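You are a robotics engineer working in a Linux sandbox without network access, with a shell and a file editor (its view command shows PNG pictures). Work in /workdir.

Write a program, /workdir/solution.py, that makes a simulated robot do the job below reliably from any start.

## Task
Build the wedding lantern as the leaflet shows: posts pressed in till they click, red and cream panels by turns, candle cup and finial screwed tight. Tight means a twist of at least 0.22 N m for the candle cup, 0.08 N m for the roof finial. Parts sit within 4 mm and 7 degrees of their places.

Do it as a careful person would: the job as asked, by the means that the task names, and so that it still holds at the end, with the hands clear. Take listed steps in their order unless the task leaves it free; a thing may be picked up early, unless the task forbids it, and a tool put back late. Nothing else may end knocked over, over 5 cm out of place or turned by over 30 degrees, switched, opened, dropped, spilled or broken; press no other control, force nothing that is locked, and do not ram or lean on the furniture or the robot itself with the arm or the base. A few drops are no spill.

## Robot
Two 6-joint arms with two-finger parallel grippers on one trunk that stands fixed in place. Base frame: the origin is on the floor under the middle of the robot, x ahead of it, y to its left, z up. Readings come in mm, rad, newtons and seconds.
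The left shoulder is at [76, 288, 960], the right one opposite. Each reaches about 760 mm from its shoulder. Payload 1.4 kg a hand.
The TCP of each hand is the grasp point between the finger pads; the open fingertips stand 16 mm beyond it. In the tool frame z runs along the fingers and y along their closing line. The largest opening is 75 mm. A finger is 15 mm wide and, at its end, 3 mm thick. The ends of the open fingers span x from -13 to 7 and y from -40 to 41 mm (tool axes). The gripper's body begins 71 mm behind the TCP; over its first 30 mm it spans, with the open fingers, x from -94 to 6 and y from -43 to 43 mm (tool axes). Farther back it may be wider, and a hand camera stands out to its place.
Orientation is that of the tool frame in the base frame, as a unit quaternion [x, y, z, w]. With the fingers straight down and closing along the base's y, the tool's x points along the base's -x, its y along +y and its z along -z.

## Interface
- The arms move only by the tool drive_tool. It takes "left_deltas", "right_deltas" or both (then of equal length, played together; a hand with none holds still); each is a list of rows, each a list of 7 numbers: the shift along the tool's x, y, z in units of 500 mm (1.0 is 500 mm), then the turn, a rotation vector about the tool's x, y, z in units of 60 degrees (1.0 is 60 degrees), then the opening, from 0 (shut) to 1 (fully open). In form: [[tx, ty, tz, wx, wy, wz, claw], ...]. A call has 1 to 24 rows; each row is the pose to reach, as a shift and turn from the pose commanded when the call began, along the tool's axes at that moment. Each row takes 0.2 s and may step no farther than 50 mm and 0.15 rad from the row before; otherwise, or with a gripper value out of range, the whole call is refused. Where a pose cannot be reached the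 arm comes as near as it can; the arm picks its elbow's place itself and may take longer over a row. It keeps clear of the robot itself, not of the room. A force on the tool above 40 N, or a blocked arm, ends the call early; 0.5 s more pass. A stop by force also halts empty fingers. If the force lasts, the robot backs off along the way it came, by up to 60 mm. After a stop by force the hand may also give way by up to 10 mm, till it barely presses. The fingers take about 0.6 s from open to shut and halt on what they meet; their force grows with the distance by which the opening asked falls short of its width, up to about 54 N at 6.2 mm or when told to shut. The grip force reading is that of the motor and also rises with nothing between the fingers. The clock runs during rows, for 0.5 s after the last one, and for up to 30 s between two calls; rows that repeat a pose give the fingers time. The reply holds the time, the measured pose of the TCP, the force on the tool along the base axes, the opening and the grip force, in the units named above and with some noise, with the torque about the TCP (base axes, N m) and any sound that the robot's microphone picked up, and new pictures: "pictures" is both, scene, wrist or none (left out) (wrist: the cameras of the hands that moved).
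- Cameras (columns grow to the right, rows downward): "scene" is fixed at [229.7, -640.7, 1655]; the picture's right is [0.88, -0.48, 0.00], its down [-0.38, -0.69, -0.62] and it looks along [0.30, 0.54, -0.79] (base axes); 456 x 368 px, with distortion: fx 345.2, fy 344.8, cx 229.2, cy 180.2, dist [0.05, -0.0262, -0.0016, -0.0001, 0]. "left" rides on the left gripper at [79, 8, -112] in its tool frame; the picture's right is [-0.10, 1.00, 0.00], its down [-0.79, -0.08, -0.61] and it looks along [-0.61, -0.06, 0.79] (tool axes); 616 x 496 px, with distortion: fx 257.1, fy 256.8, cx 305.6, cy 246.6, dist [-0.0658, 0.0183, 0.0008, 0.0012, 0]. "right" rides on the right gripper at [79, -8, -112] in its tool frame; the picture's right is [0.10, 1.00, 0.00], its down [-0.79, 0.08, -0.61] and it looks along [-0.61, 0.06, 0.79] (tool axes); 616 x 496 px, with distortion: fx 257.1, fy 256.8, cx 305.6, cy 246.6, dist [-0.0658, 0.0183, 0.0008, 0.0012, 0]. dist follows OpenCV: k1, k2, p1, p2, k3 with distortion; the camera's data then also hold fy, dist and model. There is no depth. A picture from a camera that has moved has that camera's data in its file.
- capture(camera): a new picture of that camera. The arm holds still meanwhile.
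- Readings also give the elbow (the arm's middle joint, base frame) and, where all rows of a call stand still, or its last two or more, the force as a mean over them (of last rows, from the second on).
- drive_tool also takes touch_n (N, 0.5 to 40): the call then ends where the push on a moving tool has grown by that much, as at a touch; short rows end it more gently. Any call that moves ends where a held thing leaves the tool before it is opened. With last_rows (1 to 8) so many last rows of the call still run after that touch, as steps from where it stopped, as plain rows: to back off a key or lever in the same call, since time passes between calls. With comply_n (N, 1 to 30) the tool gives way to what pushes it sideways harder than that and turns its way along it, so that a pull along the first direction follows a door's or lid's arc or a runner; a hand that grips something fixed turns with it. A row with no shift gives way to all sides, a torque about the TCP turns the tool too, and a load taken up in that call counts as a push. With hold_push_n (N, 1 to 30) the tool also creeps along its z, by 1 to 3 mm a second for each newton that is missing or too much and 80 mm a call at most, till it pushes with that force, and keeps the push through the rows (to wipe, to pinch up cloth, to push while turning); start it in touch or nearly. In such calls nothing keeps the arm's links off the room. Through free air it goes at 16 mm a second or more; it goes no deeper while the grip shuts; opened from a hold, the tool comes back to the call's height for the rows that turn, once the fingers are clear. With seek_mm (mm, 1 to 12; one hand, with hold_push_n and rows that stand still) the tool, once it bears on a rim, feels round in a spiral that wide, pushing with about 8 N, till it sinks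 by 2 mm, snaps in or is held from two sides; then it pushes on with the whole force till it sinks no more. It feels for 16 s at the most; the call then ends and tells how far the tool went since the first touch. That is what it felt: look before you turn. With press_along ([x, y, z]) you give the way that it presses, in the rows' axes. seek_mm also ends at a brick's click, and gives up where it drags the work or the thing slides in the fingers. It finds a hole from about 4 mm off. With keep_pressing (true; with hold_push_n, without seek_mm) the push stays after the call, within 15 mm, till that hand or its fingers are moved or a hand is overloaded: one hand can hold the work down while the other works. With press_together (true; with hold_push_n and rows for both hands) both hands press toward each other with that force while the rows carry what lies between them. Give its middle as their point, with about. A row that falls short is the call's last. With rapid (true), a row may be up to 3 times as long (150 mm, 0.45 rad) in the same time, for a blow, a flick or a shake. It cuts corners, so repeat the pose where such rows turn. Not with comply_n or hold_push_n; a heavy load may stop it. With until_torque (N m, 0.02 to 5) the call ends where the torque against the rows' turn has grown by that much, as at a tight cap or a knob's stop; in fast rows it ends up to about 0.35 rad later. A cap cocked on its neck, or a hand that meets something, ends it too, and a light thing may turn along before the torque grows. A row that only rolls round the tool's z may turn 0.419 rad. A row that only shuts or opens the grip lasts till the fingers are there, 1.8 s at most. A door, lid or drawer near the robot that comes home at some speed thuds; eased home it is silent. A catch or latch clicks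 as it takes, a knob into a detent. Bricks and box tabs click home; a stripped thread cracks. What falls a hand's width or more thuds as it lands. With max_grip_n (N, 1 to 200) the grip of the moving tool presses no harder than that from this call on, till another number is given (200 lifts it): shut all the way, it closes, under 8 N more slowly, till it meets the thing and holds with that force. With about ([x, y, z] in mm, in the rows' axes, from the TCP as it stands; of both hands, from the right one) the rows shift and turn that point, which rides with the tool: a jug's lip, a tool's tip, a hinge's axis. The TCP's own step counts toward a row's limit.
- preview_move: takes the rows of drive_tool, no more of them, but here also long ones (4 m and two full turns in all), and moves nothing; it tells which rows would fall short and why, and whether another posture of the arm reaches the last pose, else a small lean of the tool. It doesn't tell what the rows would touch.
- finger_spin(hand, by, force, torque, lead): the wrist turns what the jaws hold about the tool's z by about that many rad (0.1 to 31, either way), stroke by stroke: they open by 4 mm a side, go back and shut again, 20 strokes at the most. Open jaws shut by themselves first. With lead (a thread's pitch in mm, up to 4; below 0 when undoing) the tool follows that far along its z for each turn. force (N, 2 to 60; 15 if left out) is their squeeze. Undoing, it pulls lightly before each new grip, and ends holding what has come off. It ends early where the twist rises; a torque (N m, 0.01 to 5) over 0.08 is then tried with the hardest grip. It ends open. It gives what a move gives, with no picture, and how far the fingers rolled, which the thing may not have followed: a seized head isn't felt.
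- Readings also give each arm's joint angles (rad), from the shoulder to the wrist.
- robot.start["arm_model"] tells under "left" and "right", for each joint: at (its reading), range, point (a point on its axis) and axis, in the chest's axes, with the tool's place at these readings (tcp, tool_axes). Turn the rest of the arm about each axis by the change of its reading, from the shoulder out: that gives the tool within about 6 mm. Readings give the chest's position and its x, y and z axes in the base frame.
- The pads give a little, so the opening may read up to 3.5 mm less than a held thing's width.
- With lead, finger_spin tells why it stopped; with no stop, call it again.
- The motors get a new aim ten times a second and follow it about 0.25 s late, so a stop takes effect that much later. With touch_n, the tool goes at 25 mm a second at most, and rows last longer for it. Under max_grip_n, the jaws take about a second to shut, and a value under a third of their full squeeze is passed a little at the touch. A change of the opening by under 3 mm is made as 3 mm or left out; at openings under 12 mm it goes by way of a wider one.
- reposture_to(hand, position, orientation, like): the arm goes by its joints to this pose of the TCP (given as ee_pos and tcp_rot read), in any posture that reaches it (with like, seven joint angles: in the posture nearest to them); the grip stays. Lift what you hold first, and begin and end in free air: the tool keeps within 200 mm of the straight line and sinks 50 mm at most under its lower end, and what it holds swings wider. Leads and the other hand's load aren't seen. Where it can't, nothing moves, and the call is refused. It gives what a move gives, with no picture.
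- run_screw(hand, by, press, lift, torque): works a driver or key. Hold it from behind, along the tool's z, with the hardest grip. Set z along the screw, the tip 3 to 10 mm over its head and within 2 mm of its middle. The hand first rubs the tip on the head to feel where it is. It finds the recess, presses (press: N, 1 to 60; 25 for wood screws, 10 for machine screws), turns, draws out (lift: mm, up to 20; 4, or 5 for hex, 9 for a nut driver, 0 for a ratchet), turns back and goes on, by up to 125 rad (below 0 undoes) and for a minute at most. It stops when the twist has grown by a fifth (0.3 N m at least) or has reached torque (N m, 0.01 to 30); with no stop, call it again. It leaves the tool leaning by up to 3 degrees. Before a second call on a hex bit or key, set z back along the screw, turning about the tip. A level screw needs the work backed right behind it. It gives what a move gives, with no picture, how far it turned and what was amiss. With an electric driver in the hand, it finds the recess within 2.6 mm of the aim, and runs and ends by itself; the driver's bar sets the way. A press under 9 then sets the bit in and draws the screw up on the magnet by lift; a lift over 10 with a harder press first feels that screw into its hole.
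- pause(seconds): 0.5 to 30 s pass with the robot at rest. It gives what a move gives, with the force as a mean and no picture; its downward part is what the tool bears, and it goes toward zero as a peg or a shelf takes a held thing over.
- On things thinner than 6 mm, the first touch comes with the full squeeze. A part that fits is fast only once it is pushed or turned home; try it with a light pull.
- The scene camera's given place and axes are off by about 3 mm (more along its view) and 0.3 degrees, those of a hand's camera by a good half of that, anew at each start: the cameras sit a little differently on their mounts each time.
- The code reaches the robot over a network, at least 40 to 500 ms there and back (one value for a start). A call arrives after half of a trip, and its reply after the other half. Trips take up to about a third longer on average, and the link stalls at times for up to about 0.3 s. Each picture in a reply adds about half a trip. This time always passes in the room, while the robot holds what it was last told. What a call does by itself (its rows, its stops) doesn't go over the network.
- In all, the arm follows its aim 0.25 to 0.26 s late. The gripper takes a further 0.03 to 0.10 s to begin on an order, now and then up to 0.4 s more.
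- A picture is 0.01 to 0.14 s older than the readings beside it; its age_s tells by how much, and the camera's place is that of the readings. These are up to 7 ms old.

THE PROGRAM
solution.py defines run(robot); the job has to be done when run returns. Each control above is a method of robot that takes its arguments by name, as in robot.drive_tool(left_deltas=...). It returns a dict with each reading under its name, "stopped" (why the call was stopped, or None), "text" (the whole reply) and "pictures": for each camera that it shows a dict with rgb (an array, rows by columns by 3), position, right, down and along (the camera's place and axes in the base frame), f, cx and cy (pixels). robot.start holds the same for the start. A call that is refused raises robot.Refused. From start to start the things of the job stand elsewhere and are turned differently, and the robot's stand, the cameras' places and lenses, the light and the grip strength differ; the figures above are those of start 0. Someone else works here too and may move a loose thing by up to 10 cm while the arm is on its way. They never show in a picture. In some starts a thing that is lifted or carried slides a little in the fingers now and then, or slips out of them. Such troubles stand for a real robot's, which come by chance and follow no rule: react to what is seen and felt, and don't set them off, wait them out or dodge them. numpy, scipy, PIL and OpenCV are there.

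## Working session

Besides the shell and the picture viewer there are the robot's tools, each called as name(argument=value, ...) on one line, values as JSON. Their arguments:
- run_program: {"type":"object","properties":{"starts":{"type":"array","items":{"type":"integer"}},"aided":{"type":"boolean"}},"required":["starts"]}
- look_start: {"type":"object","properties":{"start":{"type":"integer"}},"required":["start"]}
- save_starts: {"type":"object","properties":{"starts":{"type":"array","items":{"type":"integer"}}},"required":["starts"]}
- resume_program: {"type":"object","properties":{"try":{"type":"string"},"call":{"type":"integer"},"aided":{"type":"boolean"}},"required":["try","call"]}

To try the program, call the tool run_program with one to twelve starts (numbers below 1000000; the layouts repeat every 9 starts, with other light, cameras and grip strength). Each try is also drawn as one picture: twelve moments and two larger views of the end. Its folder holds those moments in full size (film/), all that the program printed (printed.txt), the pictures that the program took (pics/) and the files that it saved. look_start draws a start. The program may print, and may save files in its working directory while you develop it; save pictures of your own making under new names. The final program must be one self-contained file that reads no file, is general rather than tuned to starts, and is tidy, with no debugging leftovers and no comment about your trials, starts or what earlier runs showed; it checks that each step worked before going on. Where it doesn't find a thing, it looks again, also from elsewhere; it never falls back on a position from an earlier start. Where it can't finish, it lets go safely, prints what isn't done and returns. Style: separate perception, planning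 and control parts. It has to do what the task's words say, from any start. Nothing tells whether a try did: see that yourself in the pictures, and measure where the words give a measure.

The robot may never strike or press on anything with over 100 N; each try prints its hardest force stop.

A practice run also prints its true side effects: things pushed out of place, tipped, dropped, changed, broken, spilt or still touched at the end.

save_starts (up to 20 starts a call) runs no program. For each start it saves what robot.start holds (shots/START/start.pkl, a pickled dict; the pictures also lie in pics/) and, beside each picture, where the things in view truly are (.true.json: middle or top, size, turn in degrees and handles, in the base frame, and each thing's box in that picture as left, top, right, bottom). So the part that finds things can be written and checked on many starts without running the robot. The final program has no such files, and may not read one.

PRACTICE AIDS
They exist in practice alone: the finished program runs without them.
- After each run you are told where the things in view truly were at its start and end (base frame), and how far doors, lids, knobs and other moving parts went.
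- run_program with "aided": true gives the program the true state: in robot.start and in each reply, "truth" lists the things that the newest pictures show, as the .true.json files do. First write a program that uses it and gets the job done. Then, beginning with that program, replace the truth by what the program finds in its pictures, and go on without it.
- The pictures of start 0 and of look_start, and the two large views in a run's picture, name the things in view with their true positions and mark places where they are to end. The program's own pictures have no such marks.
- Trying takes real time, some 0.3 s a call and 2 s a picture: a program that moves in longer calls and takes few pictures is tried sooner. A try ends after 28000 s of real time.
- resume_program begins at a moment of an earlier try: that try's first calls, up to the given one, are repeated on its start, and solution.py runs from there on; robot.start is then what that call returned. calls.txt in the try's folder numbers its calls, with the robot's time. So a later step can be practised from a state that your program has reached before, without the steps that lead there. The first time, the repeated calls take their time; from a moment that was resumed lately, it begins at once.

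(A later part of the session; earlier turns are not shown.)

```bash
cd /workdir; cat src/e_planning.py
```

```text
# ======================================================================================
# Planning
# ======================================================================================

RISE = 28.0             # how far over a grip the open fingers come and go
SEARCH = np.r_[np.zeros((2, 3)), ring(0.9, 0, 4), ring(1.7, 0, 6)]      # aims round a seat, try after try


class Stuck(Exception):
    """A step can't be done as things stand."""


def grip_pose(place, heading, pitch):
    return hand_pose(place, heading, pitch) @ level(*-PAD)


def round_grips(height, period=0.0, pitches=range(5, 80, 5)):
    """Grips on an upright cylinder as (penalty, tool poses that the thing's symmetry makes alike)."""
    step = period or 10 * DEG
    return [(pitch / 40, [grip_pose(Z * height, first + heading, pitch * DEG)
                          for heading in np.arange(0, 2 * np.pi - 1e-6, step)])
            for pitch in pitches for first in np.arange(0, step - 1e-6, 10 * DEG)]


def panel_grips():
    groups = []
    for pitch, ahead, depth in itertools.product(range(-15, 60, 5), (0, 5, 9), (5, 9, 14)):
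        grip = grip_pose((0, ahead, PANEL_TOP - depth), np.pi / 2, pitch * DEG)
        groups.append((abs(pitch - 15) / 60 + ahead / 30 + (14 - depth) / 30, [grip, level(yaw=np.pi) @ grip]))
    return groups


def crown_grips():
    groups = []
    for pitch, way in itertools.product(range(10, 70, 5), (-1, 1)):
        grip = grip_pose((52, 0, 11), way * np.pi / 2, pitch * DEG)
        groups.append((pitch / 40, [level(yaw=(index + 0.5) * np.pi / 3) @ grip for index in range(6)]))
    return groups


def eaves_grips():
    """Grips from above and below on the roof's edge, with the lower fingertip just off the table."""
    return [(0.0, [level(yaw=(index + 0.5) * np.pi / 3) @ hand_pose((-59.5, 0, 14), 0, 65 * DEG) @ level(z=-16, yaw=roll)])
            for index in range(6) for roll in (-np.pi / 2, np.pi / 2)]


def scooped(tool):
    """Where open fingers that reach under an edge go to lift it till it lies flat between them."""
    tips, ahead = apply(tool, 16 * Z), unit(tool[:3, 2] * [1, 1, 0])
    return pose(turn(np.cross(ahead, Z) * 15 * DEG), tips + 18 * Z + 4 * ahead) @ level(*-tips) @ tool


def alike(shape, where):
    """The poses that the symmetry of a shape makes the same."""
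    return [where @ level(yaw=yaw) for yaw in np.arange(0, 2 * np.pi - 1e-6, shape.period or 10 * DEG)]


def nearest_alike(shape, yaw, keyed=True):
    """The turn nearest to a given one at which a shape looks as it does unturned; any turn if it isn't keyed."""
    return yaw - wrap(yaw, shape.period) if shape.period and keyed else yaw


def nearest_seat(thing, goal):
    """The pose just like a goal that is nearest to the thing's present turn."""
    return goal @ level(yaw=nearest_alike(thing.shape, yaw_of(inverse(goal) @ thing.pose)))


def sits(thing, base, seat):
    return thing.parent is base and math.dist(thing.mean[:3, 3], seat[:3, 3]) < 3.5


def tool_for(thing, goal):
    """The tool pose that brings a held thing to a goal."""
    return nearest_seat(thing, goal) @ inverse(thing.mean)


def stand(side, azimuth, out, up, pitch):
    """A tool pose that faces away from the shoulder; the angles are given in degrees."""
    place = SHOULDER[side] * [1, 1, 0] + turn(Z * azimuth * DEG) @ [out, 0, up]
    return hand_pose(place, azimuth * DEG, pitch * DEG)


def rest_pose(side):
    return stand(side, -10 * MIRROR[side], 300, 1000, 10)


OUTLOOKS = [(side, stand(side, *where)) for side, *where in (
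    ("left", -25, 400, 1000, 15), ("right", 25, 400, 1000, 15), ("right", 30, 470, 940, 25), ("left", -35, 470, 940, 25),
    ("left", 5, 430, 980, 20), ("right", -10, 430, 980, 20), ("right", 45, 400, 960, 10), ("left", -50, 400, 960, 10))]


@dataclasses.dataclass
class Handling:
    """How a part is held and put in."""

    grips: list
    width: float                # of the part between the pads
    depth: float                # how far over its seat it first meets the lantern
    play: np.ndarray            # how exactly it lies in its seat
    keyed: bool = True          # whether its seat sets its turn
    rolls: bool = False         # whether it is held by a round hub
    sideways: bool = False      # whether the fingers come from the side, not from above
    lift: float = 20.0          # how far it is raised straight out of where it waits
    slack: float = 0.8          # how near it has to be lined up
    rest: float = 2.0           # how far over its seat it may come to rest before it is pressed or screwed
    squeeze: float = 200.0
    spare: float = 16.0         # how much wider than the part the fingers open
    outside: float = 0.0        # how far outside its seat it is brought first
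    ahead: float = 0.0          # how far ahead of its seat it is aimed
    watched: bool = False       # whether it takes the other hand's camera to see it go in
    loose: float = 1.0          # how far over its seat it surely still turns freely
    torque: float = 0.0         # to which it is tightened, in N m

    @property
    def opening(self):
        return self.width + self.spare

    @property
    def height(self):
        """Where the pads hold it."""
        return apply(self.grips[0][1][0], PAD)[2]

    def mouth(self, seat):
        """Points round where the part goes in."""
        return apply(seat, ring(7, self.depth + 1, 8))

    def retreat(self, tool):
        """From a grip to where the open fingers are clear of the part."""
        return RISE * (-unit(tool[:3, 2] * [1, 1, 0]) + 0.2 * Z if self.sideways else Z)

    def approach(self, seat):
        """From the seat to where the part is brought first."""
        return Z * (self.depth + 10) + seat[:3, 0] * self.outside


DECK = Handling(round_grips(DECK_TOP + 11, np.pi / 3), 32.4, STUD_TOP - FOOT_TOP, spread(0.2, 1, 0.4, 0.3),
                keyed=False, rolls=True, slack=1.0, rest=3, spare=20, watched=True)
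CUP = Handling(round_grips(21), 40, 8, spread(0.7, 0, 0.4, 0.7), rest=6.8, torque=0.33)
CANDLE = Handling(round_grips(29), 31, CUP_TOP - CUP_FLOOR, spread(0.3, 0, 0.4, 0.4), slack=0.6, rest=3, squeeze=20)
POST = Handling(round_grips(96), 12.8, POST_FOOT, spread(0.2, 0, 0.15, 0.3), lift=22, rest=9.7, spare=18)
PANEL = Handling(panel_grips(), 5, SLOT_DEPTH, np.array([0.2 * DEG, 1.0 * DEG, 0.4 * DEG, 0.2, 0.4, 0.2]),
                 lift=30, slack=0.5, outside=18, ahead=0.5, watched=True)
CROWN = Handling(crown_grips(), 24.2, POST_TOP - POST_SHOULDER, spread(0.2, 0.5, 0.5, 0.5), rest=3)
ROOF = Handling(round_grips(48, np.pi / 3, range(5, 90, 5)), 26, CROWN_TOP - ROOF_SEAT, spread(0.3, 1.5, 1, 0.5),
                rolls=True, rest=3, spare=20, watched=True)
EAVES = Handling(eaves_grips(), 10, 0, np.zeros(6), squeeze=8, spare=10, sideways=True)
FINIAL = Handling(round_grips(11.5), 24, ROOF_STUD_TOP - ROOF_HUB_TOP, spread(0.7, 0, 0.4, 0.7),
                  slack=0.6, rest=11, loose=2.5, torque=0.17)


class Room:
    """What one arm, with all it carries, has to keep clear of."""

    def __init__(self, world, side, ignored=(), with_other_arm=True):
        self.arm, self.eye = world.arms[side], world.cameras[side].mean[:3, 3]
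        carried = world.load_of(self.arm)
        self.load = [(thing.shape, inverse(self.arm.pose) @ thing.pose) for thing in carried if thing not in ignored]
        self.obstacles = []
        for thing in world.things:
            is_near = thing.found or (thing.root in (world.foot, world.rack) and thing.root.haunts)
            if is_near and thing not in carried and thing not in ignored:
                self.add(thing.shape, thing.pose)
        for other in world.arms.values():
            for shape, where in other.bodies() if with_other_arm and other is not self.arm else ():
                self.add(shape, where, 15.0)

    def add(self, shape, where, berth=0.0):
        self.obstacles.append((shape, inverse(where), apply(where, shape.cloud), apply(where, shape.middle), berth))

    def gap(self, bodies, limit):
        """The least distance of these bodies from the obstacles and the table, up to a limit."""
        least = limit
        for shape, where in bodies:
            middle, cloud, back = apply(where, shape.middle), apply(where, shape.cloud), inverse(where)
            least = min(least, cloud[:, 2].min() - TABLE_Z)
            for other, other_back, other_cloud, other_middle, berth in self.obstacles:
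                if math.dist(middle, other_middle) < shape.radius + other.radius + least + berth and least > -5:
                    least = min(other.distance(apply(other_back, cloud), least + berth),
                                shape.distance(apply(back, other_cloud), least + berth)) - berth
        return least

    def clearance(self, angles, width, limit=20.0, loaded=True):
        bodies = self.arm.bodies(angles, width)
        load = [(shape, bodies[0][1] @ held) for shape, held in self.load if loaded]
        return min(self.gap(bodies[:1] + load, limit), self.gap(bodies[1:], limit + 6) - 6)

    def strain(self, tool, *moves):
        """How awkward a tool pose, and those that these moves lead to from it, are for the joints."""
        postures = [self.arm.angles_for(shifted(tool, move)) for move in (np.zeros(3), *moves)]
        margin = min(map(joint_margin, postures))
        if margin < 0.05:
            return np.inf
        elbow, (*_, swing, roll) = min(angles[2] for angles in postures), postures[0]
        return 6 * max(0.3 - margin, 0) + 2 * max(1.05 - elbow, 0) + 0.15 * roll ** 2 + 0.3 * (swing - np.pi / 2) ** 2

    def screened(self, tool, points):
        """The share of these points that the hand's camera can't see from a tool pose."""
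        hidden = np.zeros(len(points), bool)
        for shape, back, *_ in self.obstacles:
            hidden |= shape.hides(apply(back @ tool, self.eye), apply(back, points), 2.0, 12.0)
        return hidden.mean()

    def best_pose(self, tools, how, seat=None):
        """The easiest of these tool poses for taking a part, or for putting it into a seat in plain view, as (cost, pose)."""
        best, approach = (np.inf, None), Z * RISE if seat is None else how.approach(seat)
        for cost, index in sorted((self.strain(tool, approach, Z * RISE), index) for index, tool in enumerate(tools)):
            if cost >= best[0]:
                break
            tool = tools[index]
            raised = tool if how.sideways else shifted(tool, Z * approach[2] / 2)
            stages = ((tool, how.width), (tool, how.opening), (raised, how.opening), (shifted(tool, how.retreat(tool)), how.opening))
            gap = min(self.clearance(self.arm.angles_for(where), width, 8.0, loaded=False) for where, width in stages)
            cost += (8 - gap) ** 2 / 40
            if seat is not None:
                cost += 2 * self.screened(raised, how.mouth(seat))
            if gap > 1 and cost < best[0]:
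                best = cost, tool
        return best

    def plain_view(self, tool, points):
        """A free pose near a tool pose at which these points, which ride on the tool, show against the table."""
        best = np.inf, tool
        for away, heading in [(0, 0), *itertools.product((20, 40, 60, 85), np.arange(12) * np.pi / 6)]:
            moved = shifted(tool, turn(Z * heading) @ X * away)
            eye, angles = apply(moved, self.eye), self.arm.angles_for(moved)
            rays = apply(moved, points) - eye
            cost = away + 200 * self.screened(moved, eye + rays * (TABLE_Z - eye[2]) / np.minimum(rays[:, 2:], -1))
            if cost < best[0] and joint_margin(angles) > 0.08 and self.clearance(angles, self.arm.width) > 9:
                best = cost, moved
        return best[1]

    def route(self, goal, width):
        """A free way to a posture, as a list of joint angles with straight lines between them."""
        ends = [self.arm.angles, goal]
        if joint_margin(ends[1]) < 0:
            raise Stuck("a place is out of reach")
        if self.shortest_way(ends, width, 12.0):
            return ends
        nodes = ends + self.via_points([self.arm.pose, self.arm.bodies(goal)[0][1]])
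        for berth in (12.0, 7.0, 3.5):
            way = self.shortest_way(nodes, width, berth)
            if way:
                return way
        raise Stuck("there is no free way for the arm")

    def shortest_way(self, nodes, width, berth):
        """A way from the first node to the second that keeps a berth, or less of it near its ends."""
        end_gaps = np.array([self.clearance(angles, width, berth) for angles in nodes[:2]])
        end_gaps = np.minimum(0.7 * end_gaps, end_gaps - 0.7)
        places = np.array([tool_pose(self.arm.side, angles)[:3, 3] for angles in nodes])
        turns = np.linalg.norm(np.array(nodes)[:, None] - nodes, axis=2)
        lengths = np.linalg.norm(places[:, None] - places, axis=2) + 100 * turns + 30

        def is_free(first, second):
            count = int(lengths[first, second] / 14) + 2
            for share in sorted(np.linspace(0, 1, count), key=lambda share: abs(share - 0.5)):
                angles = nodes[first] + share * (nodes[second] - nodes[first])
                away = np.linalg.norm(tool_pose(self.arm.side, angles)[:3, 3] - places[:2], axis=1)
                if self.clearance(angles, width, berth + 1) < min(berth, (end_gaps + away * berth / 90).min()):
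                    return False
            return True

        checked = set()
        while True:
            distances, before = dijkstra(lengths, indices=0, return_predecessors=True)
            if np.isinf(distances[1]):
                return None
            way = [1]
            while way[0] != 0:
                way.insert(0, before[way[0]])
            for leg in zip(way, way[1:]):
                if leg not in checked and not is_free(*leg):
                    lengths[leg] = lengths[leg[::-1]] = np.inf
                    break
                checked.add(leg)
            else:
                return [nodes[index] for index in way]

    def via_points(self, tools):
        """Postures above and short of these tool poses, pitched up as far as the reach asks."""
        nodes = []
        for tool, up, back in itertools.product(tools, (0, 30, 70, 120, 170), (0, 50, 120)):
            inward = -turn(Z * bearing(self.arm.side, tool[:3, 3])) @ X
            for pitch in np.arange(0, 60, 8) * DEG if up or back else ():
                lifted = pose(turn(np.cross(Z, inward) * pitch) @ tool[:3, :3], tool[:3, 3] + Z * up + inward * back)
                angles = self.arm.angles_for(lifted)
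                if joint_margin(angles) > 0.06:
                    nodes += [angles] if self.clearance(angles, self.arm.width) > 6 else []
                    break
        return nodes


def plan_transfer(world, thing, how, goal, sides=SIDES, start=None):
    """The arm and the grip, in the thing's frame, that best take it to a pose or one just like it."""
    best, start = (np.inf, None, None), thing.pose if start is None else start
    for side in sides:
        room = Room(world, side, world.load_of(thing), with_other_arm=False)
        for penalty, group in sorted(how.grips, key=lambda grip: grip[0]):
            if penalty >= best[0]:
                break
            cost = penalty + room.best_pose([goal @ grip for grip in group], how, goal)[0]
            if cost < best[0]:
                taking, tool = room.best_pose([start @ grip for grip in group], how)
                if cost + taking < best[0]:
                    best = cost + taking, side, inverse(start) @ tool
    return best[1:]


def plan_putting(world, thing, how, goal):
    """The best tool pose for putting a held thing at a pose or one just like it, or None."""
    tools = [where @ inverse(thing.mean) for where in alike(thing.shape, goal)]
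    return Room(world, thing.parent.side, [thing], with_other_arm=False).best_pose(tools, how, goal)[1]


def can_bring(world, thing, how, goal, sides=SIDES):
    """Whether a hand can take a thing to a pose; if it is held, then in its present grip."""
    if thing.is_held:
        return plan_putting(world, thing, how, goal) is not None
    return plan_transfer(world, thing, how, goal, sides)[0] is not None


def plan_watch(world, side, thing, goal):
    """A free tool pose from which a hand's camera sees the other hand put a thing in, from the side."""
    room, worker = Room(world, side), thing.parent
    for shape, where in worker.bodies(worker.angles_for(goal @ inverse(thing.mean))):
        room.add(shape, where, 15.0)
    points = np.vstack([apply(where, thing.shape.cloud[::5]) for where in (goal, thing.pose)])
    middle, other_way = points.mean(0), unit((thing.place - world.cameras[worker.side].place)[:2])
    sight, best = turn(-Y * 17 * DEG) @ Z, (np.inf, None)
    for turned, pitch, away in itertools.product(range(-80, 81, 20), (15, 30, 45, 60), (230, 280, 330, 400)):
        heading = bearing(side, middle) + turned * DEG
        tool = hand_pose((0, 0, 0), heading, pitch * DEG)
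        tool[:3, 3] = middle - apply(tool, room.eye + away * sight)
        cost = room.strain(tool) + away / 200 + 1.5 * (other_way @ [np.cos(heading), np.sin(heading)]) ** 2
        if cost < best[0]:
            cost += 4 * room.screened(tool, points)
        if cost < best[0] and room.clearance(room.arm.angles_for(tool), room.arm.width, 25) > 20:
            best = cost, tool
    return best[1]


def plan_stroke(world, thing, how):
    """The arm, the first and last heading and the pitch of the best clockwise stroke round a screwed part."""
    best, place = (-8, None), thing.place + Z * how.height
    for side, pitch in itertools.product(SIDES, np.arange(10, 65, 5) * DEG):
        room, run = Room(world, side, [thing], with_other_arm=False), []
        for heading in bearing(side, place) + np.arange(55, -56, -5) * DEG:
            angles = room.arm.angles_for(grip_pose(place, heading, pitch))
            if joint_margin(angles) < 0.12 or room.clearance(angles, how.opening, 8.0) < 4:
                run = []
                continue
            run = (run if sum(ease for _, ease in run) > 0 else []) + [(heading, min((angles[2] - Arm.STRETCHED) / (8 * DEG) + 0.5, 1))]
            score = sum(ease for _, ease in run) - pitch / (8 * DEG)
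            if score > best[0] and room.best_pose([grip_pose(place, run[len(run) // 2][0], pitch)], how)[0] < np.inf:
                best = score, side, run[0][0], heading, pitch
    if best[1] is None:
        raise Stuck(f"there is no room to turn the {thing.name}")
    return best[1:]


def gaps(places, things):
    """How far places on the table are from the nearest of these things, as seen from above."""
    result = np.full(len(places), 500.0)
    for thing in things:
        edges = ConvexHull(apply(thing.pose, thing.shape.cloud)[:, :2]).equations
        result = np.minimum(result, (places[:, :2] @ edges[:, :2].T + edges[:, 2]).max(1))
    return result


def lack(amount, wanted):
    return np.maximum(wanted - amount, 0) ** 2


def plan_site(world, table):
    """Where the lantern has to stand for the right hand to reach all its slots, and the left its top."""
    places = table.places
    costs = (lack(-world.arms["right"].reach(places), -466) / 55
             + lack(-world.arms["left"].reach(places), -590) / 1500 + lack(table.margin(places), 78) / 45
             + lack(gaps(places, [world.rack]), 125) / 300 + np.linalg.norm(places - world.foot.place, axis=1) / 150)
    return places[costs.argmin()]


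def corner_yaw(site):
    """The deck's turn at which a corner points at the right shoulder."""
    return bearing("right", site)


def plan_slots(deck):
    """The slots of the three red panels and of the three cream ones between them."""
    far_corner = round((corner_yaw(deck.place) - yaw_of(deck.pose)) / (np.pi / 3))
    return [slot_pose(far_corner + step) for step in (-1, -3, 1, -2, 0, 2)]


def distance_from_way(places, start, end):
    along = np.clip((places - start) @ (end - start) / max(math.dist(start, end) ** 2, 1), 0, 1)
    return np.linalg.norm(places - start - np.multiply.outer(along, end - start), axis=-1)


def in_the_way(thing, start, site):
    """Whether a thing stands too near the lantern's way to its site."""
    size = thing.shape.radius
    return distance_from_way(thing.place, start, site) < size + 75 or math.dist(thing.place, site) < max(size + 100, 160)


def plan_spots(world, table, thing, site, arm):
    """Free places just over the table, the best first, where a thing can wait for an arm out of the lantern's way."""
    places, size = table.places, thing.shape.radius
    room = gaps(places, [other for other in world.known() if other is not thing])
    costs = (arm.reach(places) / 100 + np.linalg.norm(places - thing.place, axis=1) / 300
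             + lack(table.margin(places), size + 45) / 60 + lack(room, size + 50) / 200
             + lack(gaps(places, [world.rack]), size + 110) / 1000
             + lack(np.linalg.norm(places - site, axis=1), size + 150) / 400
             + lack(distance_from_way(places, world.foot.place, site), size + 100) / 20)
    for other in (world.crown, world.roof):
        if other is not thing and other.parent is None:
            costs += lack(distance_from_way(places, SHOULDER["left"] * [1, 1, 0] + Z * TABLE_Z, other.place), size + 90) / 1500
    costs[(room < size + 6) | (table.margin(places) < 0.7 * size) | (arm.reach(places) > 660)] = np.inf
    while costs.min() < np.inf:
        spot = places[costs.argmin()]
        costs[np.linalg.norm(places - spot, axis=1) < 25] = np.inf
        yield level(*spot + 3 * Z)
```

```bash
cd /workdir; cat src/c_belief.py src/f_control.py
```

```text
# ======================================================================================
# Perception: what is believed about the robot and the parts
# ======================================================================================

def spread(tilt, yaw, across, up):
    """Standard deviations of a twist; the angles are given in degrees."""
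    return np.array([tilt * DEG, tilt * DEG, yaw * DEG, across, across, up])


class Belief:
    """The joint covariance of all frames."""

    def __init__(self):
        self.frames, self.covariance = [], np.zeros((0, 0))

    def add(self, frame, deviations):
        self.frames.append(frame)
        start = len(self.covariance)
        self.covariance = block_diag(self.covariance, np.diag(np.square(deviations)))
        return np.arange(start, len(self.covariance))

    def shift(self, step):
        for frame in self.frames:
            frame.shift(step[frame.slots])

    def means(self):
        return [frame.mean.copy() for frame in self.frames]

    def restore(self, means):
        for frame, mean in zip(self.frames, means):
            frame.mean = mean.copy()

    @contextlib.contextmanager
    def on_trial(self):
        """Whatever is learnt inside this block is forgotten after it."""
        means, covariance = self.means(), self.covariance.copy()
        yield
        self.restore(means)
        self.covariance = covariance

    def gain(self, jacobian, information, noise):
        """The Kalman gain for a measurement given by its information, blurred by a noise."""
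        cross = self.covariance @ jacobian.T
        return cross @ np.linalg.inv(np.eye(len(noise)) + information @ (jacobian @ cross + noise))

    def sharpen(self, jacobian, information, noise):
        change = self.gain(jacobian, information, noise) @ information @ jacobian @ self.covariance
        self.covariance -= (change + change.T) / 2

    def measure(self, jacobian, residual, deviations):
        """Takes in a direct measurement."""
        information, noise = np.diag(1 / np.square(deviations)), np.zeros((len(residual),) * 2)
        self.shift(self.gain(jacobian, information, noise) @ information @ residual)
        self.sharpen(jacobian, information, noise)


class Frame:
    """A frame with an uncertain pose in its parent, or in the room where it has none."""

    def __init__(self, belief, parent, mean, deviations):
        self.belief, self.parent, self.mean = belief, parent, mean
        self.slots = belief.add(self, deviations)

    @property
    def pose(self):
        return self.parent.pose @ self.mean if self.parent else self.mean

    @property
    def place(self):
        return self.pose[:3, 3]

    def parent_twist(self):
        return self.parent.twist() if self.parent else np.zeros((6, len(self.belief.covariance)))

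    def twist(self):
        """How this frame moves in the room with each of the belief's unknowns."""
        result = self.parent_twist()
        result[:, self.slots] += adjoint(self.pose)
        return result

    def twist_against(self, other):
        """How this frame moves against another one, in its own axes."""
        return adjoint(inverse(self.pose)) @ (self.twist() - other.twist())

    def shift(self, step):
        self.mean = self.mean @ pose(turn(step[:3]), step[3:])

    def rides_on(self, other):
        return self is other or (self.parent is not None and self.parent.rides_on(other))

    def loosen(self, deviations, about=np.eye(4)):
        """Allows for an unseen small motion, given in the axes of a pose in this frame."""
        root = adjoint(about) * deviations
        self.belief.covariance[np.ix_(self.slots, self.slots)] += root @ root.T

    def put(self, parent, mean, deviations):
        """Forgets the old pose."""
        self.parent, self.mean = parent, mean
        self.belief.covariance[self.slots] = self.belief.covariance[:, self.slots] = 0
        self.loosen(deviations)

    def attach(self, parent):
        """Lets the frame ride on another parent from now on, without moving it."""
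        where, before = self.pose, self.twist()
        self.parent, self.mean = parent, inverse(parent.pose) @ where if parent else where
        change = np.eye(len(self.belief.covariance))
        change[self.slots] = adjoint(inverse(where)) @ (before - self.parent_twist())
        self.belief.covariance = change @ self.belief.covariance @ change.T


class Arm(Frame):
    """The true tool frame of an arm.

    Its unknowns are the joints' offsets, their sag under gravity, a part of the joints' error
    that changes as they move, shifts at the shoulder and at the tool, and the play of the first
    joint: half its width, and where in it the arm now lies.
    """

    OFFSET, SAG, DRIFT, BASE, TIP = slice(0, 6), slice(6, 12), slice(12, 18), slice(18, 21), slice(21, 24)
    PLAY, SLACK = 24, 25
    STRETCHED = 50 * DEG                    # with a straighter elbow the readings are less to be trusted
    DRIFT_SIZE = np.array([0.08, 0.15, 0.2, 0.3, 0.25, 0.25]) * DEG

    def __init__(self, belief, trunk, side):
        deviations = np.r_[np.array([1, 2, 2, 3, 2, 2]) * DEG, np.array([0, 1, 1, 1, 0.5, 0.5]) * DEG,
                           self.DRIFT_SIZE, [2.0] * 3, [1.0] * 3, 0.04 * DEG, 0.15 * DEG]
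        super().__init__(belief, trunk, np.r_[np.zeros(24), 0.19 * DEG, 0], deviations)
        self.side, self.reading, self.angles, self.width = side, None, None, FULL_OPENING
        self.motor = None                   # the last angle of the first joint's motor
        self.cached = None, None

    def read(self, reply):
        side = self.side
        self.reading = pose(Rotation.from_quat(reply[f"{side}_tcp_rot"]).as_matrix(), reply[f"{side}_ee_pos"])
        angles = joint_angles(side, self.reading)
        rough = np.delete(reply[f"{side}_joint angles"], 2)
        if angles is None or np.abs(angles - rough).max() > 0.02:
            angles = rough
        if self.angles is not None:
            travel = np.abs(angles - self.angles)
            self.drift(np.exp(-travel / 0.6 - travel.max() / 3), min(travel.max() * 10, 0.08))
            self.take_up_play(angles[0])
            stretch = min(angles[2], self.STRETCHED) - min(self.angles[2], self.STRETCHED)
            slots = self.slots[self.BASE]
            self.belief.covariance[slots, slots] += (np.array([0.35, 0.35, 0.2]) * stretch / DEG) ** 2
        self.angles, self.motor, self.width = angles, angles[0], reply[f"{side}_width"]
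        self.cached = None, None

    def take_up_play(self, motor):
        """Follows the first joint's motor, which drags the arm along only at the ends of the play.

        After a long step the arm coasts on, to anywhere in the play.
        """
        step, self.motor = motor - self.motor, motor
        play, slack, covariance = self.slots[self.PLAY], self.slots[self.SLACK], self.belief.covariance
        self.mean[self.SLACK] -= step
        if abs(step) > DEG:
            self.mean[self.SLACK] = covariance[slack] = covariance[:, slack] = 0
            covariance[slack, slack] = self.mean[self.PLAY] ** 2
        elif abs(self.mean[self.SLACK]) > abs(self.mean[self.PLAY]) + 0.05 * DEG:
            sign = np.sign(self.mean[self.SLACK])
            self.mean[self.SLACK] = sign * self.mean[self.PLAY]
            covariance[slack] = sign * covariance[play]
            covariance[:, slack] = sign * covariance[:, play]
        covariance[slack, slack] += min(abs(step), 0.05 * DEG) ** 2

    def drift(self, kept, jitter):
        slots, covariance = self.slots[self.DRIFT], self.belief.covariance
        self.mean[self.DRIFT] *= kept
        covariance[slots] *= kept[:, None]
        covariance[:, slots] *= kept
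        covariance[slots, slots] += (1 - kept ** 2 + jitter) * self.DRIFT_SIZE ** 2

    def allow_for_contact(self):
        """An arm that bears on something bends more than its motors tell."""
        slots = self.slots[self.DRIFT]
        self.belief.covariance[slots, slots] += (3 * self.DRIFT_SIZE) ** 2

    def shift(self, step):
        self.mean = self.mean + step

    def gravity(self, angles):
        """The hand's weight as a torque on each joint, in units of a 300 mm lever."""
        frames, axes = joint_frames(self.side, angles)
        levers = apply(frames[-1], (-44, 0, -110)) - frames[:6, :3, 3]
        return (np.cross(levers, -Z) * axes).sum(1) / 300

    def joint_error(self, angles):
        error = self.mean[self.OFFSET] + self.mean[self.SAG] * self.gravity(angles) + self.mean[self.DRIFT]
        error[0] += self.mean[self.SLACK]
        return error

    def chain(self, angles):
        """The true frames and axes of the joints, on the trunk, at these readings."""
        frames, axes = joint_frames(self.side, angles + self.joint_error(angles))
        frames[:, :3, 3] += self.mean[self.BASE]
        frames[-1] = frames[-1] @ level(*self.mean[self.TIP])
        return frames, axes

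    def present_chain(self):
        if self.cached[0] != self.mean.tobytes():
            frames, axes = self.chain(self.angles)
            frames[-1] = frames[-1] @ inverse(tool_pose(self.side, self.angles)) @ self.reading
            self.cached = self.mean.tobytes(), (frames, axes, self.gravity(self.angles))
        return self.cached[1]

    @property
    def pose(self):
        return self.parent.pose @ self.present_chain()[0][-1]

    def reach(self, places):
        """How far places lie from the shoulder, as seen from above."""
        shoulder = apply(self.parent.pose, SHOULDER[self.side] + self.mean[self.BASE])
        return np.linalg.norm((places - shoulder)[..., :2], axis=-1)

    def twist(self):
        frames, axes, gravity = self.present_chain()
        joints = np.c_[axes, np.cross(frames[:6, :3, 3], axes)].T
        own = np.c_[joints, joints * gravity, joints, np.eye(6)[:, 3:], adjoint(frames[-1])[:, 3:],
                    np.zeros(6), joints[:, 0]]
        result = self.parent.twist()
        result[:, self.slots] += adjoint(self.parent.pose) @ own
        return result

    def angles_for(self, target):
        """The joint readings at which the tool truly has this pose, or None."""
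        local = shifted(inverse(self.parent.pose) @ target @ level(*-self.mean[self.TIP]), -self.mean[self.BASE])
        true = joint_angles(self.side, local)
        if true is None:
            return None
        angles = true - self.joint_error(true - self.mean[self.OFFSET])
        step = angles[0] - self.angles[0]
        if abs(step) > 0.03 * DEG:
            angles[0] += self.mean[self.SLACK] + np.sign(step) * abs(self.mean[self.PLAY]) * (abs(step) < DEG)
        return angles

    def bodies(self, angles=None, width=None):
        """The gripper, its camera and the links as pairs of shape and pose."""
        frames = self.parent.pose @ (self.present_chain() if angles is None else self.chain(angles))[0]
        gripper = gripper_shape(round(self.width if width is None else width))
        links = [(shape, frames[joint]) for joint, shape in LINK_SHAPES.items()]
        return [(gripper, frames[-1]), (CAMERA_SHAPE, frames[-1])] + links


class Thing(Frame):
    """A part of the lantern, or the rack. It counts only once it has been found."""

    def __init__(self, belief, name, shape):
        super().__init__(belief, None, np.eye(4), np.zeros(6))
        self.name, self.shape, self.found = name, shape, False
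        self.haunts = {}                    # its poses on the things that it has stood on or is meant for

    @property
    def root(self):
        """The lowest thing of those that this one stands on."""
        return self.parent.root if isinstance(self.parent, Thing) else self

    @property
    def is_held(self):
        return isinstance(self.parent, Arm)


def camera_pose(picture):
    axes = np.array([picture["right"], picture["down"], picture["along"]], float).T
    return pose(Rotation.from_matrix(axes).as_matrix(), picture["position"])


class World:
    """The arms, the cameras and the parts."""

    def __init__(self, start):
        belief = self.belief = Belief()
        trunk = Frame(belief, None, np.eye(4), spread(0.5, 0.3, 5, 3))
        self.arms = {side: Arm(belief, trunk, side) for side in SIDES}
        self.read(start)
        self.cameras = {"scene": Frame(belief, None, camera_pose(start["pictures"]["scene"]), spread(0.3, 0.3, 3, 5))}
        for side, arm in self.arms.items():
            mount = inverse(arm.reading) @ camera_pose(start["pictures"][side])
            self.cameras[side] = Frame(belief, arm, mount, spread(0.25, 0.25, 1.3, 1.8))
        self.things = []
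        self.rack, self.foot = self.add("rack", rack_shape()), self.add("foot", foot_shape())
        self.deck, self.roof = self.add("deck", deck_shape()), self.add("roof", roof_shape())
        self.crown, self.cup = self.add("crown", crown_shape()), self.add("candle cup", cup_shape())
        self.candle, self.finial = self.add("candle", candle_shape()), self.add("finial", finial_shape())
        self.loose = list(self.things)
        self.posts = [self.add(f"post {index + 1}", post_shape()) for index in range(6)]
        self.panels = [self.add(f"{name} panel {index + 1}", panel_shape(colour))
                       for name, colour in (("red", "red"), ("cream", "white")) for index in range(3)]
        for index, (post, panel) in enumerate(zip(self.posts, self.panels)):
            post.put(self.rack, post_in_rack(index), spread(0.4, 0, 0.4, 0.2))
            panel.put(self.rack, panel_in_rack(index), spread(0.4, 0.4, 0.4, 0.2))

    def add(self, name, shape):
        self.things.append(Thing(self.belief, name, shape))
        return self.things[-1]

    def read(self, reply):
        for arm in self.arms.values():
            arm.read(reply)

    def known(self):
        return [thing for thing in self.things if thing.found]

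    def load_of(self, carrier):
        """The carrier, if it is a part, and all that rides on it."""
        return [thing for thing in self.things if thing.rides_on(carrier)]

    def mark(self, thing, found):
        for rider in self.load_of(thing):
            rider.found = found

    def lose(self, thing):
        if not thing.is_held:
            thing.haunts[thing.parent] = thing.mean
        thing.attach(None)
        self.mark(thing, False)


def take_hold(arm, thing, grip, rolls):
    """Lets a thing ride on a hand, centred between the pads; held by a round part, it may roll between them."""
    thing.haunts[thing.parent] = thing.mean
    thing.attach(arm)
    thing.loosen(np.array([1.0 * DEG, 1.0 * DEG, 1.0 * DEG, 0.5, 1.5, 0.3]), grip)
    tool, held = inverse(thing.mean @ grip), [0, 2, 4]
    link = adjoint(inverse(grip)) @ thing.twist_against(arm)
    arm.belief.measure(link[held], np.r_[turn_vector(tool), tool[:3, 3]][held], np.array([0.3 * DEG, 0.5 * DEG, 0.3]))
    thing.loosen(spread(0, 5 * rolls, 0, 0))


def allow_for_slip(thing, size=1.0):
    """A held thing can swing and slide between the pads."""
    thing.loosen(size * np.array([0.1 * DEG, 1.0 * DEG, 0.1 * DEG, 0.5, 0.05, 0.5]), inverse(thing.mean) @ level(*PAD))


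# ======================================================================================
# Control
# ======================================================================================

class Halted(Stuck):
    """The robot ended a move early."""


class Hand:
    """Moves one arm to true poses."""

    def __init__(self, robot, world, side):
        self.robot, self.world, self.side, self.arm = robot, world, side, world.arms[side]
        self.aim = self.arm.reading         # the pose last commanded, in the readings' terms
        self.trim = np.eye(4)               # how far the command has to lie beyond the wanted reading
        self.aim_is_sure = False
        self.opening, self.squeeze = self.arm.width, 200.0
        self.reply, self.said = robot.start, ""

    def call(self, control, **arguments):
        self.reply = control(**arguments)
        self.said += self.reply["text"]
        self.world.read(self.reply)
        return self.reply

    def drive(self, aims, openings=None, **options):
        """Plays commanded poses as rows, with the present opening of the fingers or one for each."""
        rows, claws = [], []
        for aim, opening in zip(aims, openings or itertools.repeat(self.opening)):
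            last = rows[-1] if rows else self.aim
            step = inverse(last) @ aim
            count = int(max(np.linalg.norm(step[:3, 3]) / 45, np.linalg.norm(turn_vector(step)) / 0.14)) + 1
            rows += [between(last, aim, (index + 1) / count) for index in range(count)]
            claws += [float(np.clip(opening / FULL_OPENING, 0, 1))] * count
        for first in range(0, len(rows), 24):
            steps = [inverse(self.aim) @ row for row in rows[first:first + 24]]
            deltas = [[*map(float, step[:3, 3] / 500), *map(float, turn_vector(step) / (60 * DEG)), claw]
                      for step, claw in zip(steps, claws[first:])]
            self.call(self.robot.drive_tool, **{f"{self.side}_deltas": deltas}, **options)
            self.aim = rows[first:first + 24][-1]
            if self.reply["stopped"] or "out of reach" in self.reply["text"]:
                self.aim, self.trim, self.aim_is_sure = self.arm.reading, np.eye(4), False
                raise Halted(self.reply["stopped"] or "the arm fell short")

    def regain_aim(self):
        """Commands the present pose outright, since rows only add to a command that a stop has changed."""
        if not self.aim_is_sure:
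            self.aim, self.trim, self.aim_is_sure = self.arm.reading, np.eye(4), True
            self.call(self.robot.reposture_to, hand=self.side, position=self.aim[:3, 3].tolist(),
                      orientation=Rotation.from_matrix(self.aim[:3, :3]).as_quat().tolist(),
                      like=list(self.reply[f"{self.side}_joint angles"]))

    def reading_for(self, target):
        angles = self.arm.angles_for(target)
        if joint_margin(angles) < -0.02:
            raise Stuck("a place is out of reach")
        return tool_pose(self.side, angles)

    def slide(self, target, step=12.0, **options):
        """Goes straight to a true pose."""
        goal = self.reading_for(target) @ self.trim
        way = inverse(self.aim) @ goal
        count = int(max(np.linalg.norm(way[:3, 3]), 250 * np.linalg.norm(turn_vector(way))) / step) + 1
        self.drive([between(self.aim, goal, (index + 1) / count) for index in range(count)], **options)

    def travel(self, target, step=30.0, opening=None):
        """Goes to a true pose round all that is in the way; the fingers change their opening in free air."""
        self.regain_aim()
        room = Room(self.world, self.side)
        if opening is not None and abs(opening - self.opening) > 3:
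            widths = np.linspace(self.opening, opening, 4)
            if any(room.clearance(self.arm.angles, width) < 6 for width in widths):
                for angles in room.via_points([self.arm.pose]):
                    if all(room.clearance(angles, width) > 10 for width in widths):
                        self.follow(room.route(angles, self.arm.width), step)
                        break
            self.set_opening(opening)
        self.follow(room.route(self.arm.angles_for(target), self.arm.width), step)
        self.learn_lag()

    def follow(self, way, step):
        """Plays a list of joint angles, easing in and out of each leg."""
        self.trim, aims = np.eye(4), []
        for start, end in zip(way, way[1:]):
            leg = inverse(tool_pose(self.side, start)) @ tool_pose(self.side, end)
            length = max(np.linalg.norm(leg[:3, 3]), 250 * np.linalg.norm(turn_vector(leg)))
            shares = np.linspace(0, np.pi, int(1.4 * length / step) + 3)[1:]
            aims += [tool_pose(self.side, start + (end - start) * (1 - np.cos(share)) / 2) for share in shares]
        self.drive(aims)

    def leant(self, target, point):
        """The target, leant a little about a point on the tool if that spares the first joint a move."""
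        wrist, pivot = apply(target, -TCP_FROM_WRIST), apply(target, point)
        across = turn(Z * bearing(self.side, wrist)) @ Y
        lever = wrist - pivot
        angle = (apply(self.arm.pose, -TCP_FROM_WRIST) - wrist) @ across / np.linalg.norm(np.cross(lever, across))
        if abs(angle) > 0.9 * DEG:
            return target
        return level(*pivot) @ pose(turn(unit(np.cross(lever, across)) * angle)) @ level(*-pivot) @ target

    def learn_lag(self):
        """Averages how far the tool rests off its command; it hunts round that place."""
        self.trim = between(self.trim, inverse(self.arm.reading) @ self.aim, 0.3)

    def miss(self, target, point):
        """How far the command would have to move a point on the tool to reach a true pose; height counts less."""
        aim = self.reading_for(target) @ self.trim
        turned = np.linalg.norm(turn_vector(inverse(aim) @ self.aim))
        return max(np.linalg.norm((apply(aim, point) - apply(self.aim, point)) * [1, 1, 0.3]), turned / DEG * 0.7)

    def settle(self, target, point=np.zeros(3)):
        """Makes a small, exact move in free air."""
        self.slide(self.leant(target, point), 4)
        self.learn_lag()

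    def press(self, target, force, point):
        """Goes to a true pose while it pushes down at a point of the room with a growing force, and lets up."""
        start, end = self.aim, self.reading_for(target) @ self.trim
        shares = np.linspace(0, 1, int(force / 4) + 3)
        loads = [pushing(self.side, between(start, end, share), -Z * force * share, point) for share in shares]
        try:
            self.drive(loads[1:] + loads[-1:] * 2)
            self.drive([pushing(self.side, end, -Z * force * share, point) for share in shares[-2::-1]])
        except Halted:
            self.drive([end])

    def haul(self, target, force):
        """Slides a thing that the fingers hold to a true pose, pulling and lifting with a force."""
        start = self.arm.pose
        way = (target - start)[:3, 3]
        readings = [self.reading_for(between(start, target, share))
                    for share in np.linspace(0, 1, int(np.linalg.norm(way) / 6) + 4)]
        self.drive([pushing(self.side, reading, force * (unit(way) + Z), reading[:3, 3]) for reading in readings])
        self.drive([between(self.aim, readings[-1], share) for share in (0.5, 1)])
        self.trim = np.eye(4)

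    def sweep(self, targets):
        """Goes through a row of true poses that lie close together."""
        self.drive([self.reading_for(target) @ self.trim for target in targets])

    def stroke(self, targets):
        """Shuts the open fingers, sweeps through true poses, opens them and comes back."""
        aims = [self.aim] + [self.reading_for(target) @ self.trim for target in targets]
        self.drive(aims + aims[-1:] + aims[::-1], [0] * (len(aims) + 1) + [self.opening] * len(aims), max_grip_n=200)

    def wind(self, targets, torque):
        """Turns something clockwise pose by pose, and tells whether it came to resist with a torque."""
        for target in targets:
            self.sweep([target])
            if self.twist() > torque + 0.08:
                return True
        return False

    def twist(self):
        """The torque about the upright with which the hand turns something clockwise."""
        lag = turn_vector(self.arm.reading @ inverse(self.aim))[2]
        return (0.8 * STIFFNESS[5] * lag + self.reply[f"{self.side}_moment"][2]) / 2

    def set_opening(self, opening, squeeze=200.0):
        self.opening, self.squeeze = opening, squeeze
        self.drive([self.aim], max_grip_n=squeeze)
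        return self.arm.width

    def load(self):
        """The thing that the fingers are believed to hold, if any."""
        return next((thing for thing in self.world.things if thing.parent is self.arm), None)

    def force(self):
        return np.array(self.reply[f"{self.side}_wrist_force"])

    def view(self, camera=None):
        """A new picture of this hand's camera or of the scene, with the arm at rest."""
        self.drive([self.aim], pictures="scene" if camera else "wrist")
        return View(self.world, camera or self.side, self.reply["pictures"][camera or self.side])

    def look(self, *first):
        """Which things a new picture shows where they are believed to be."""
        return observe(self.view(), first)
```

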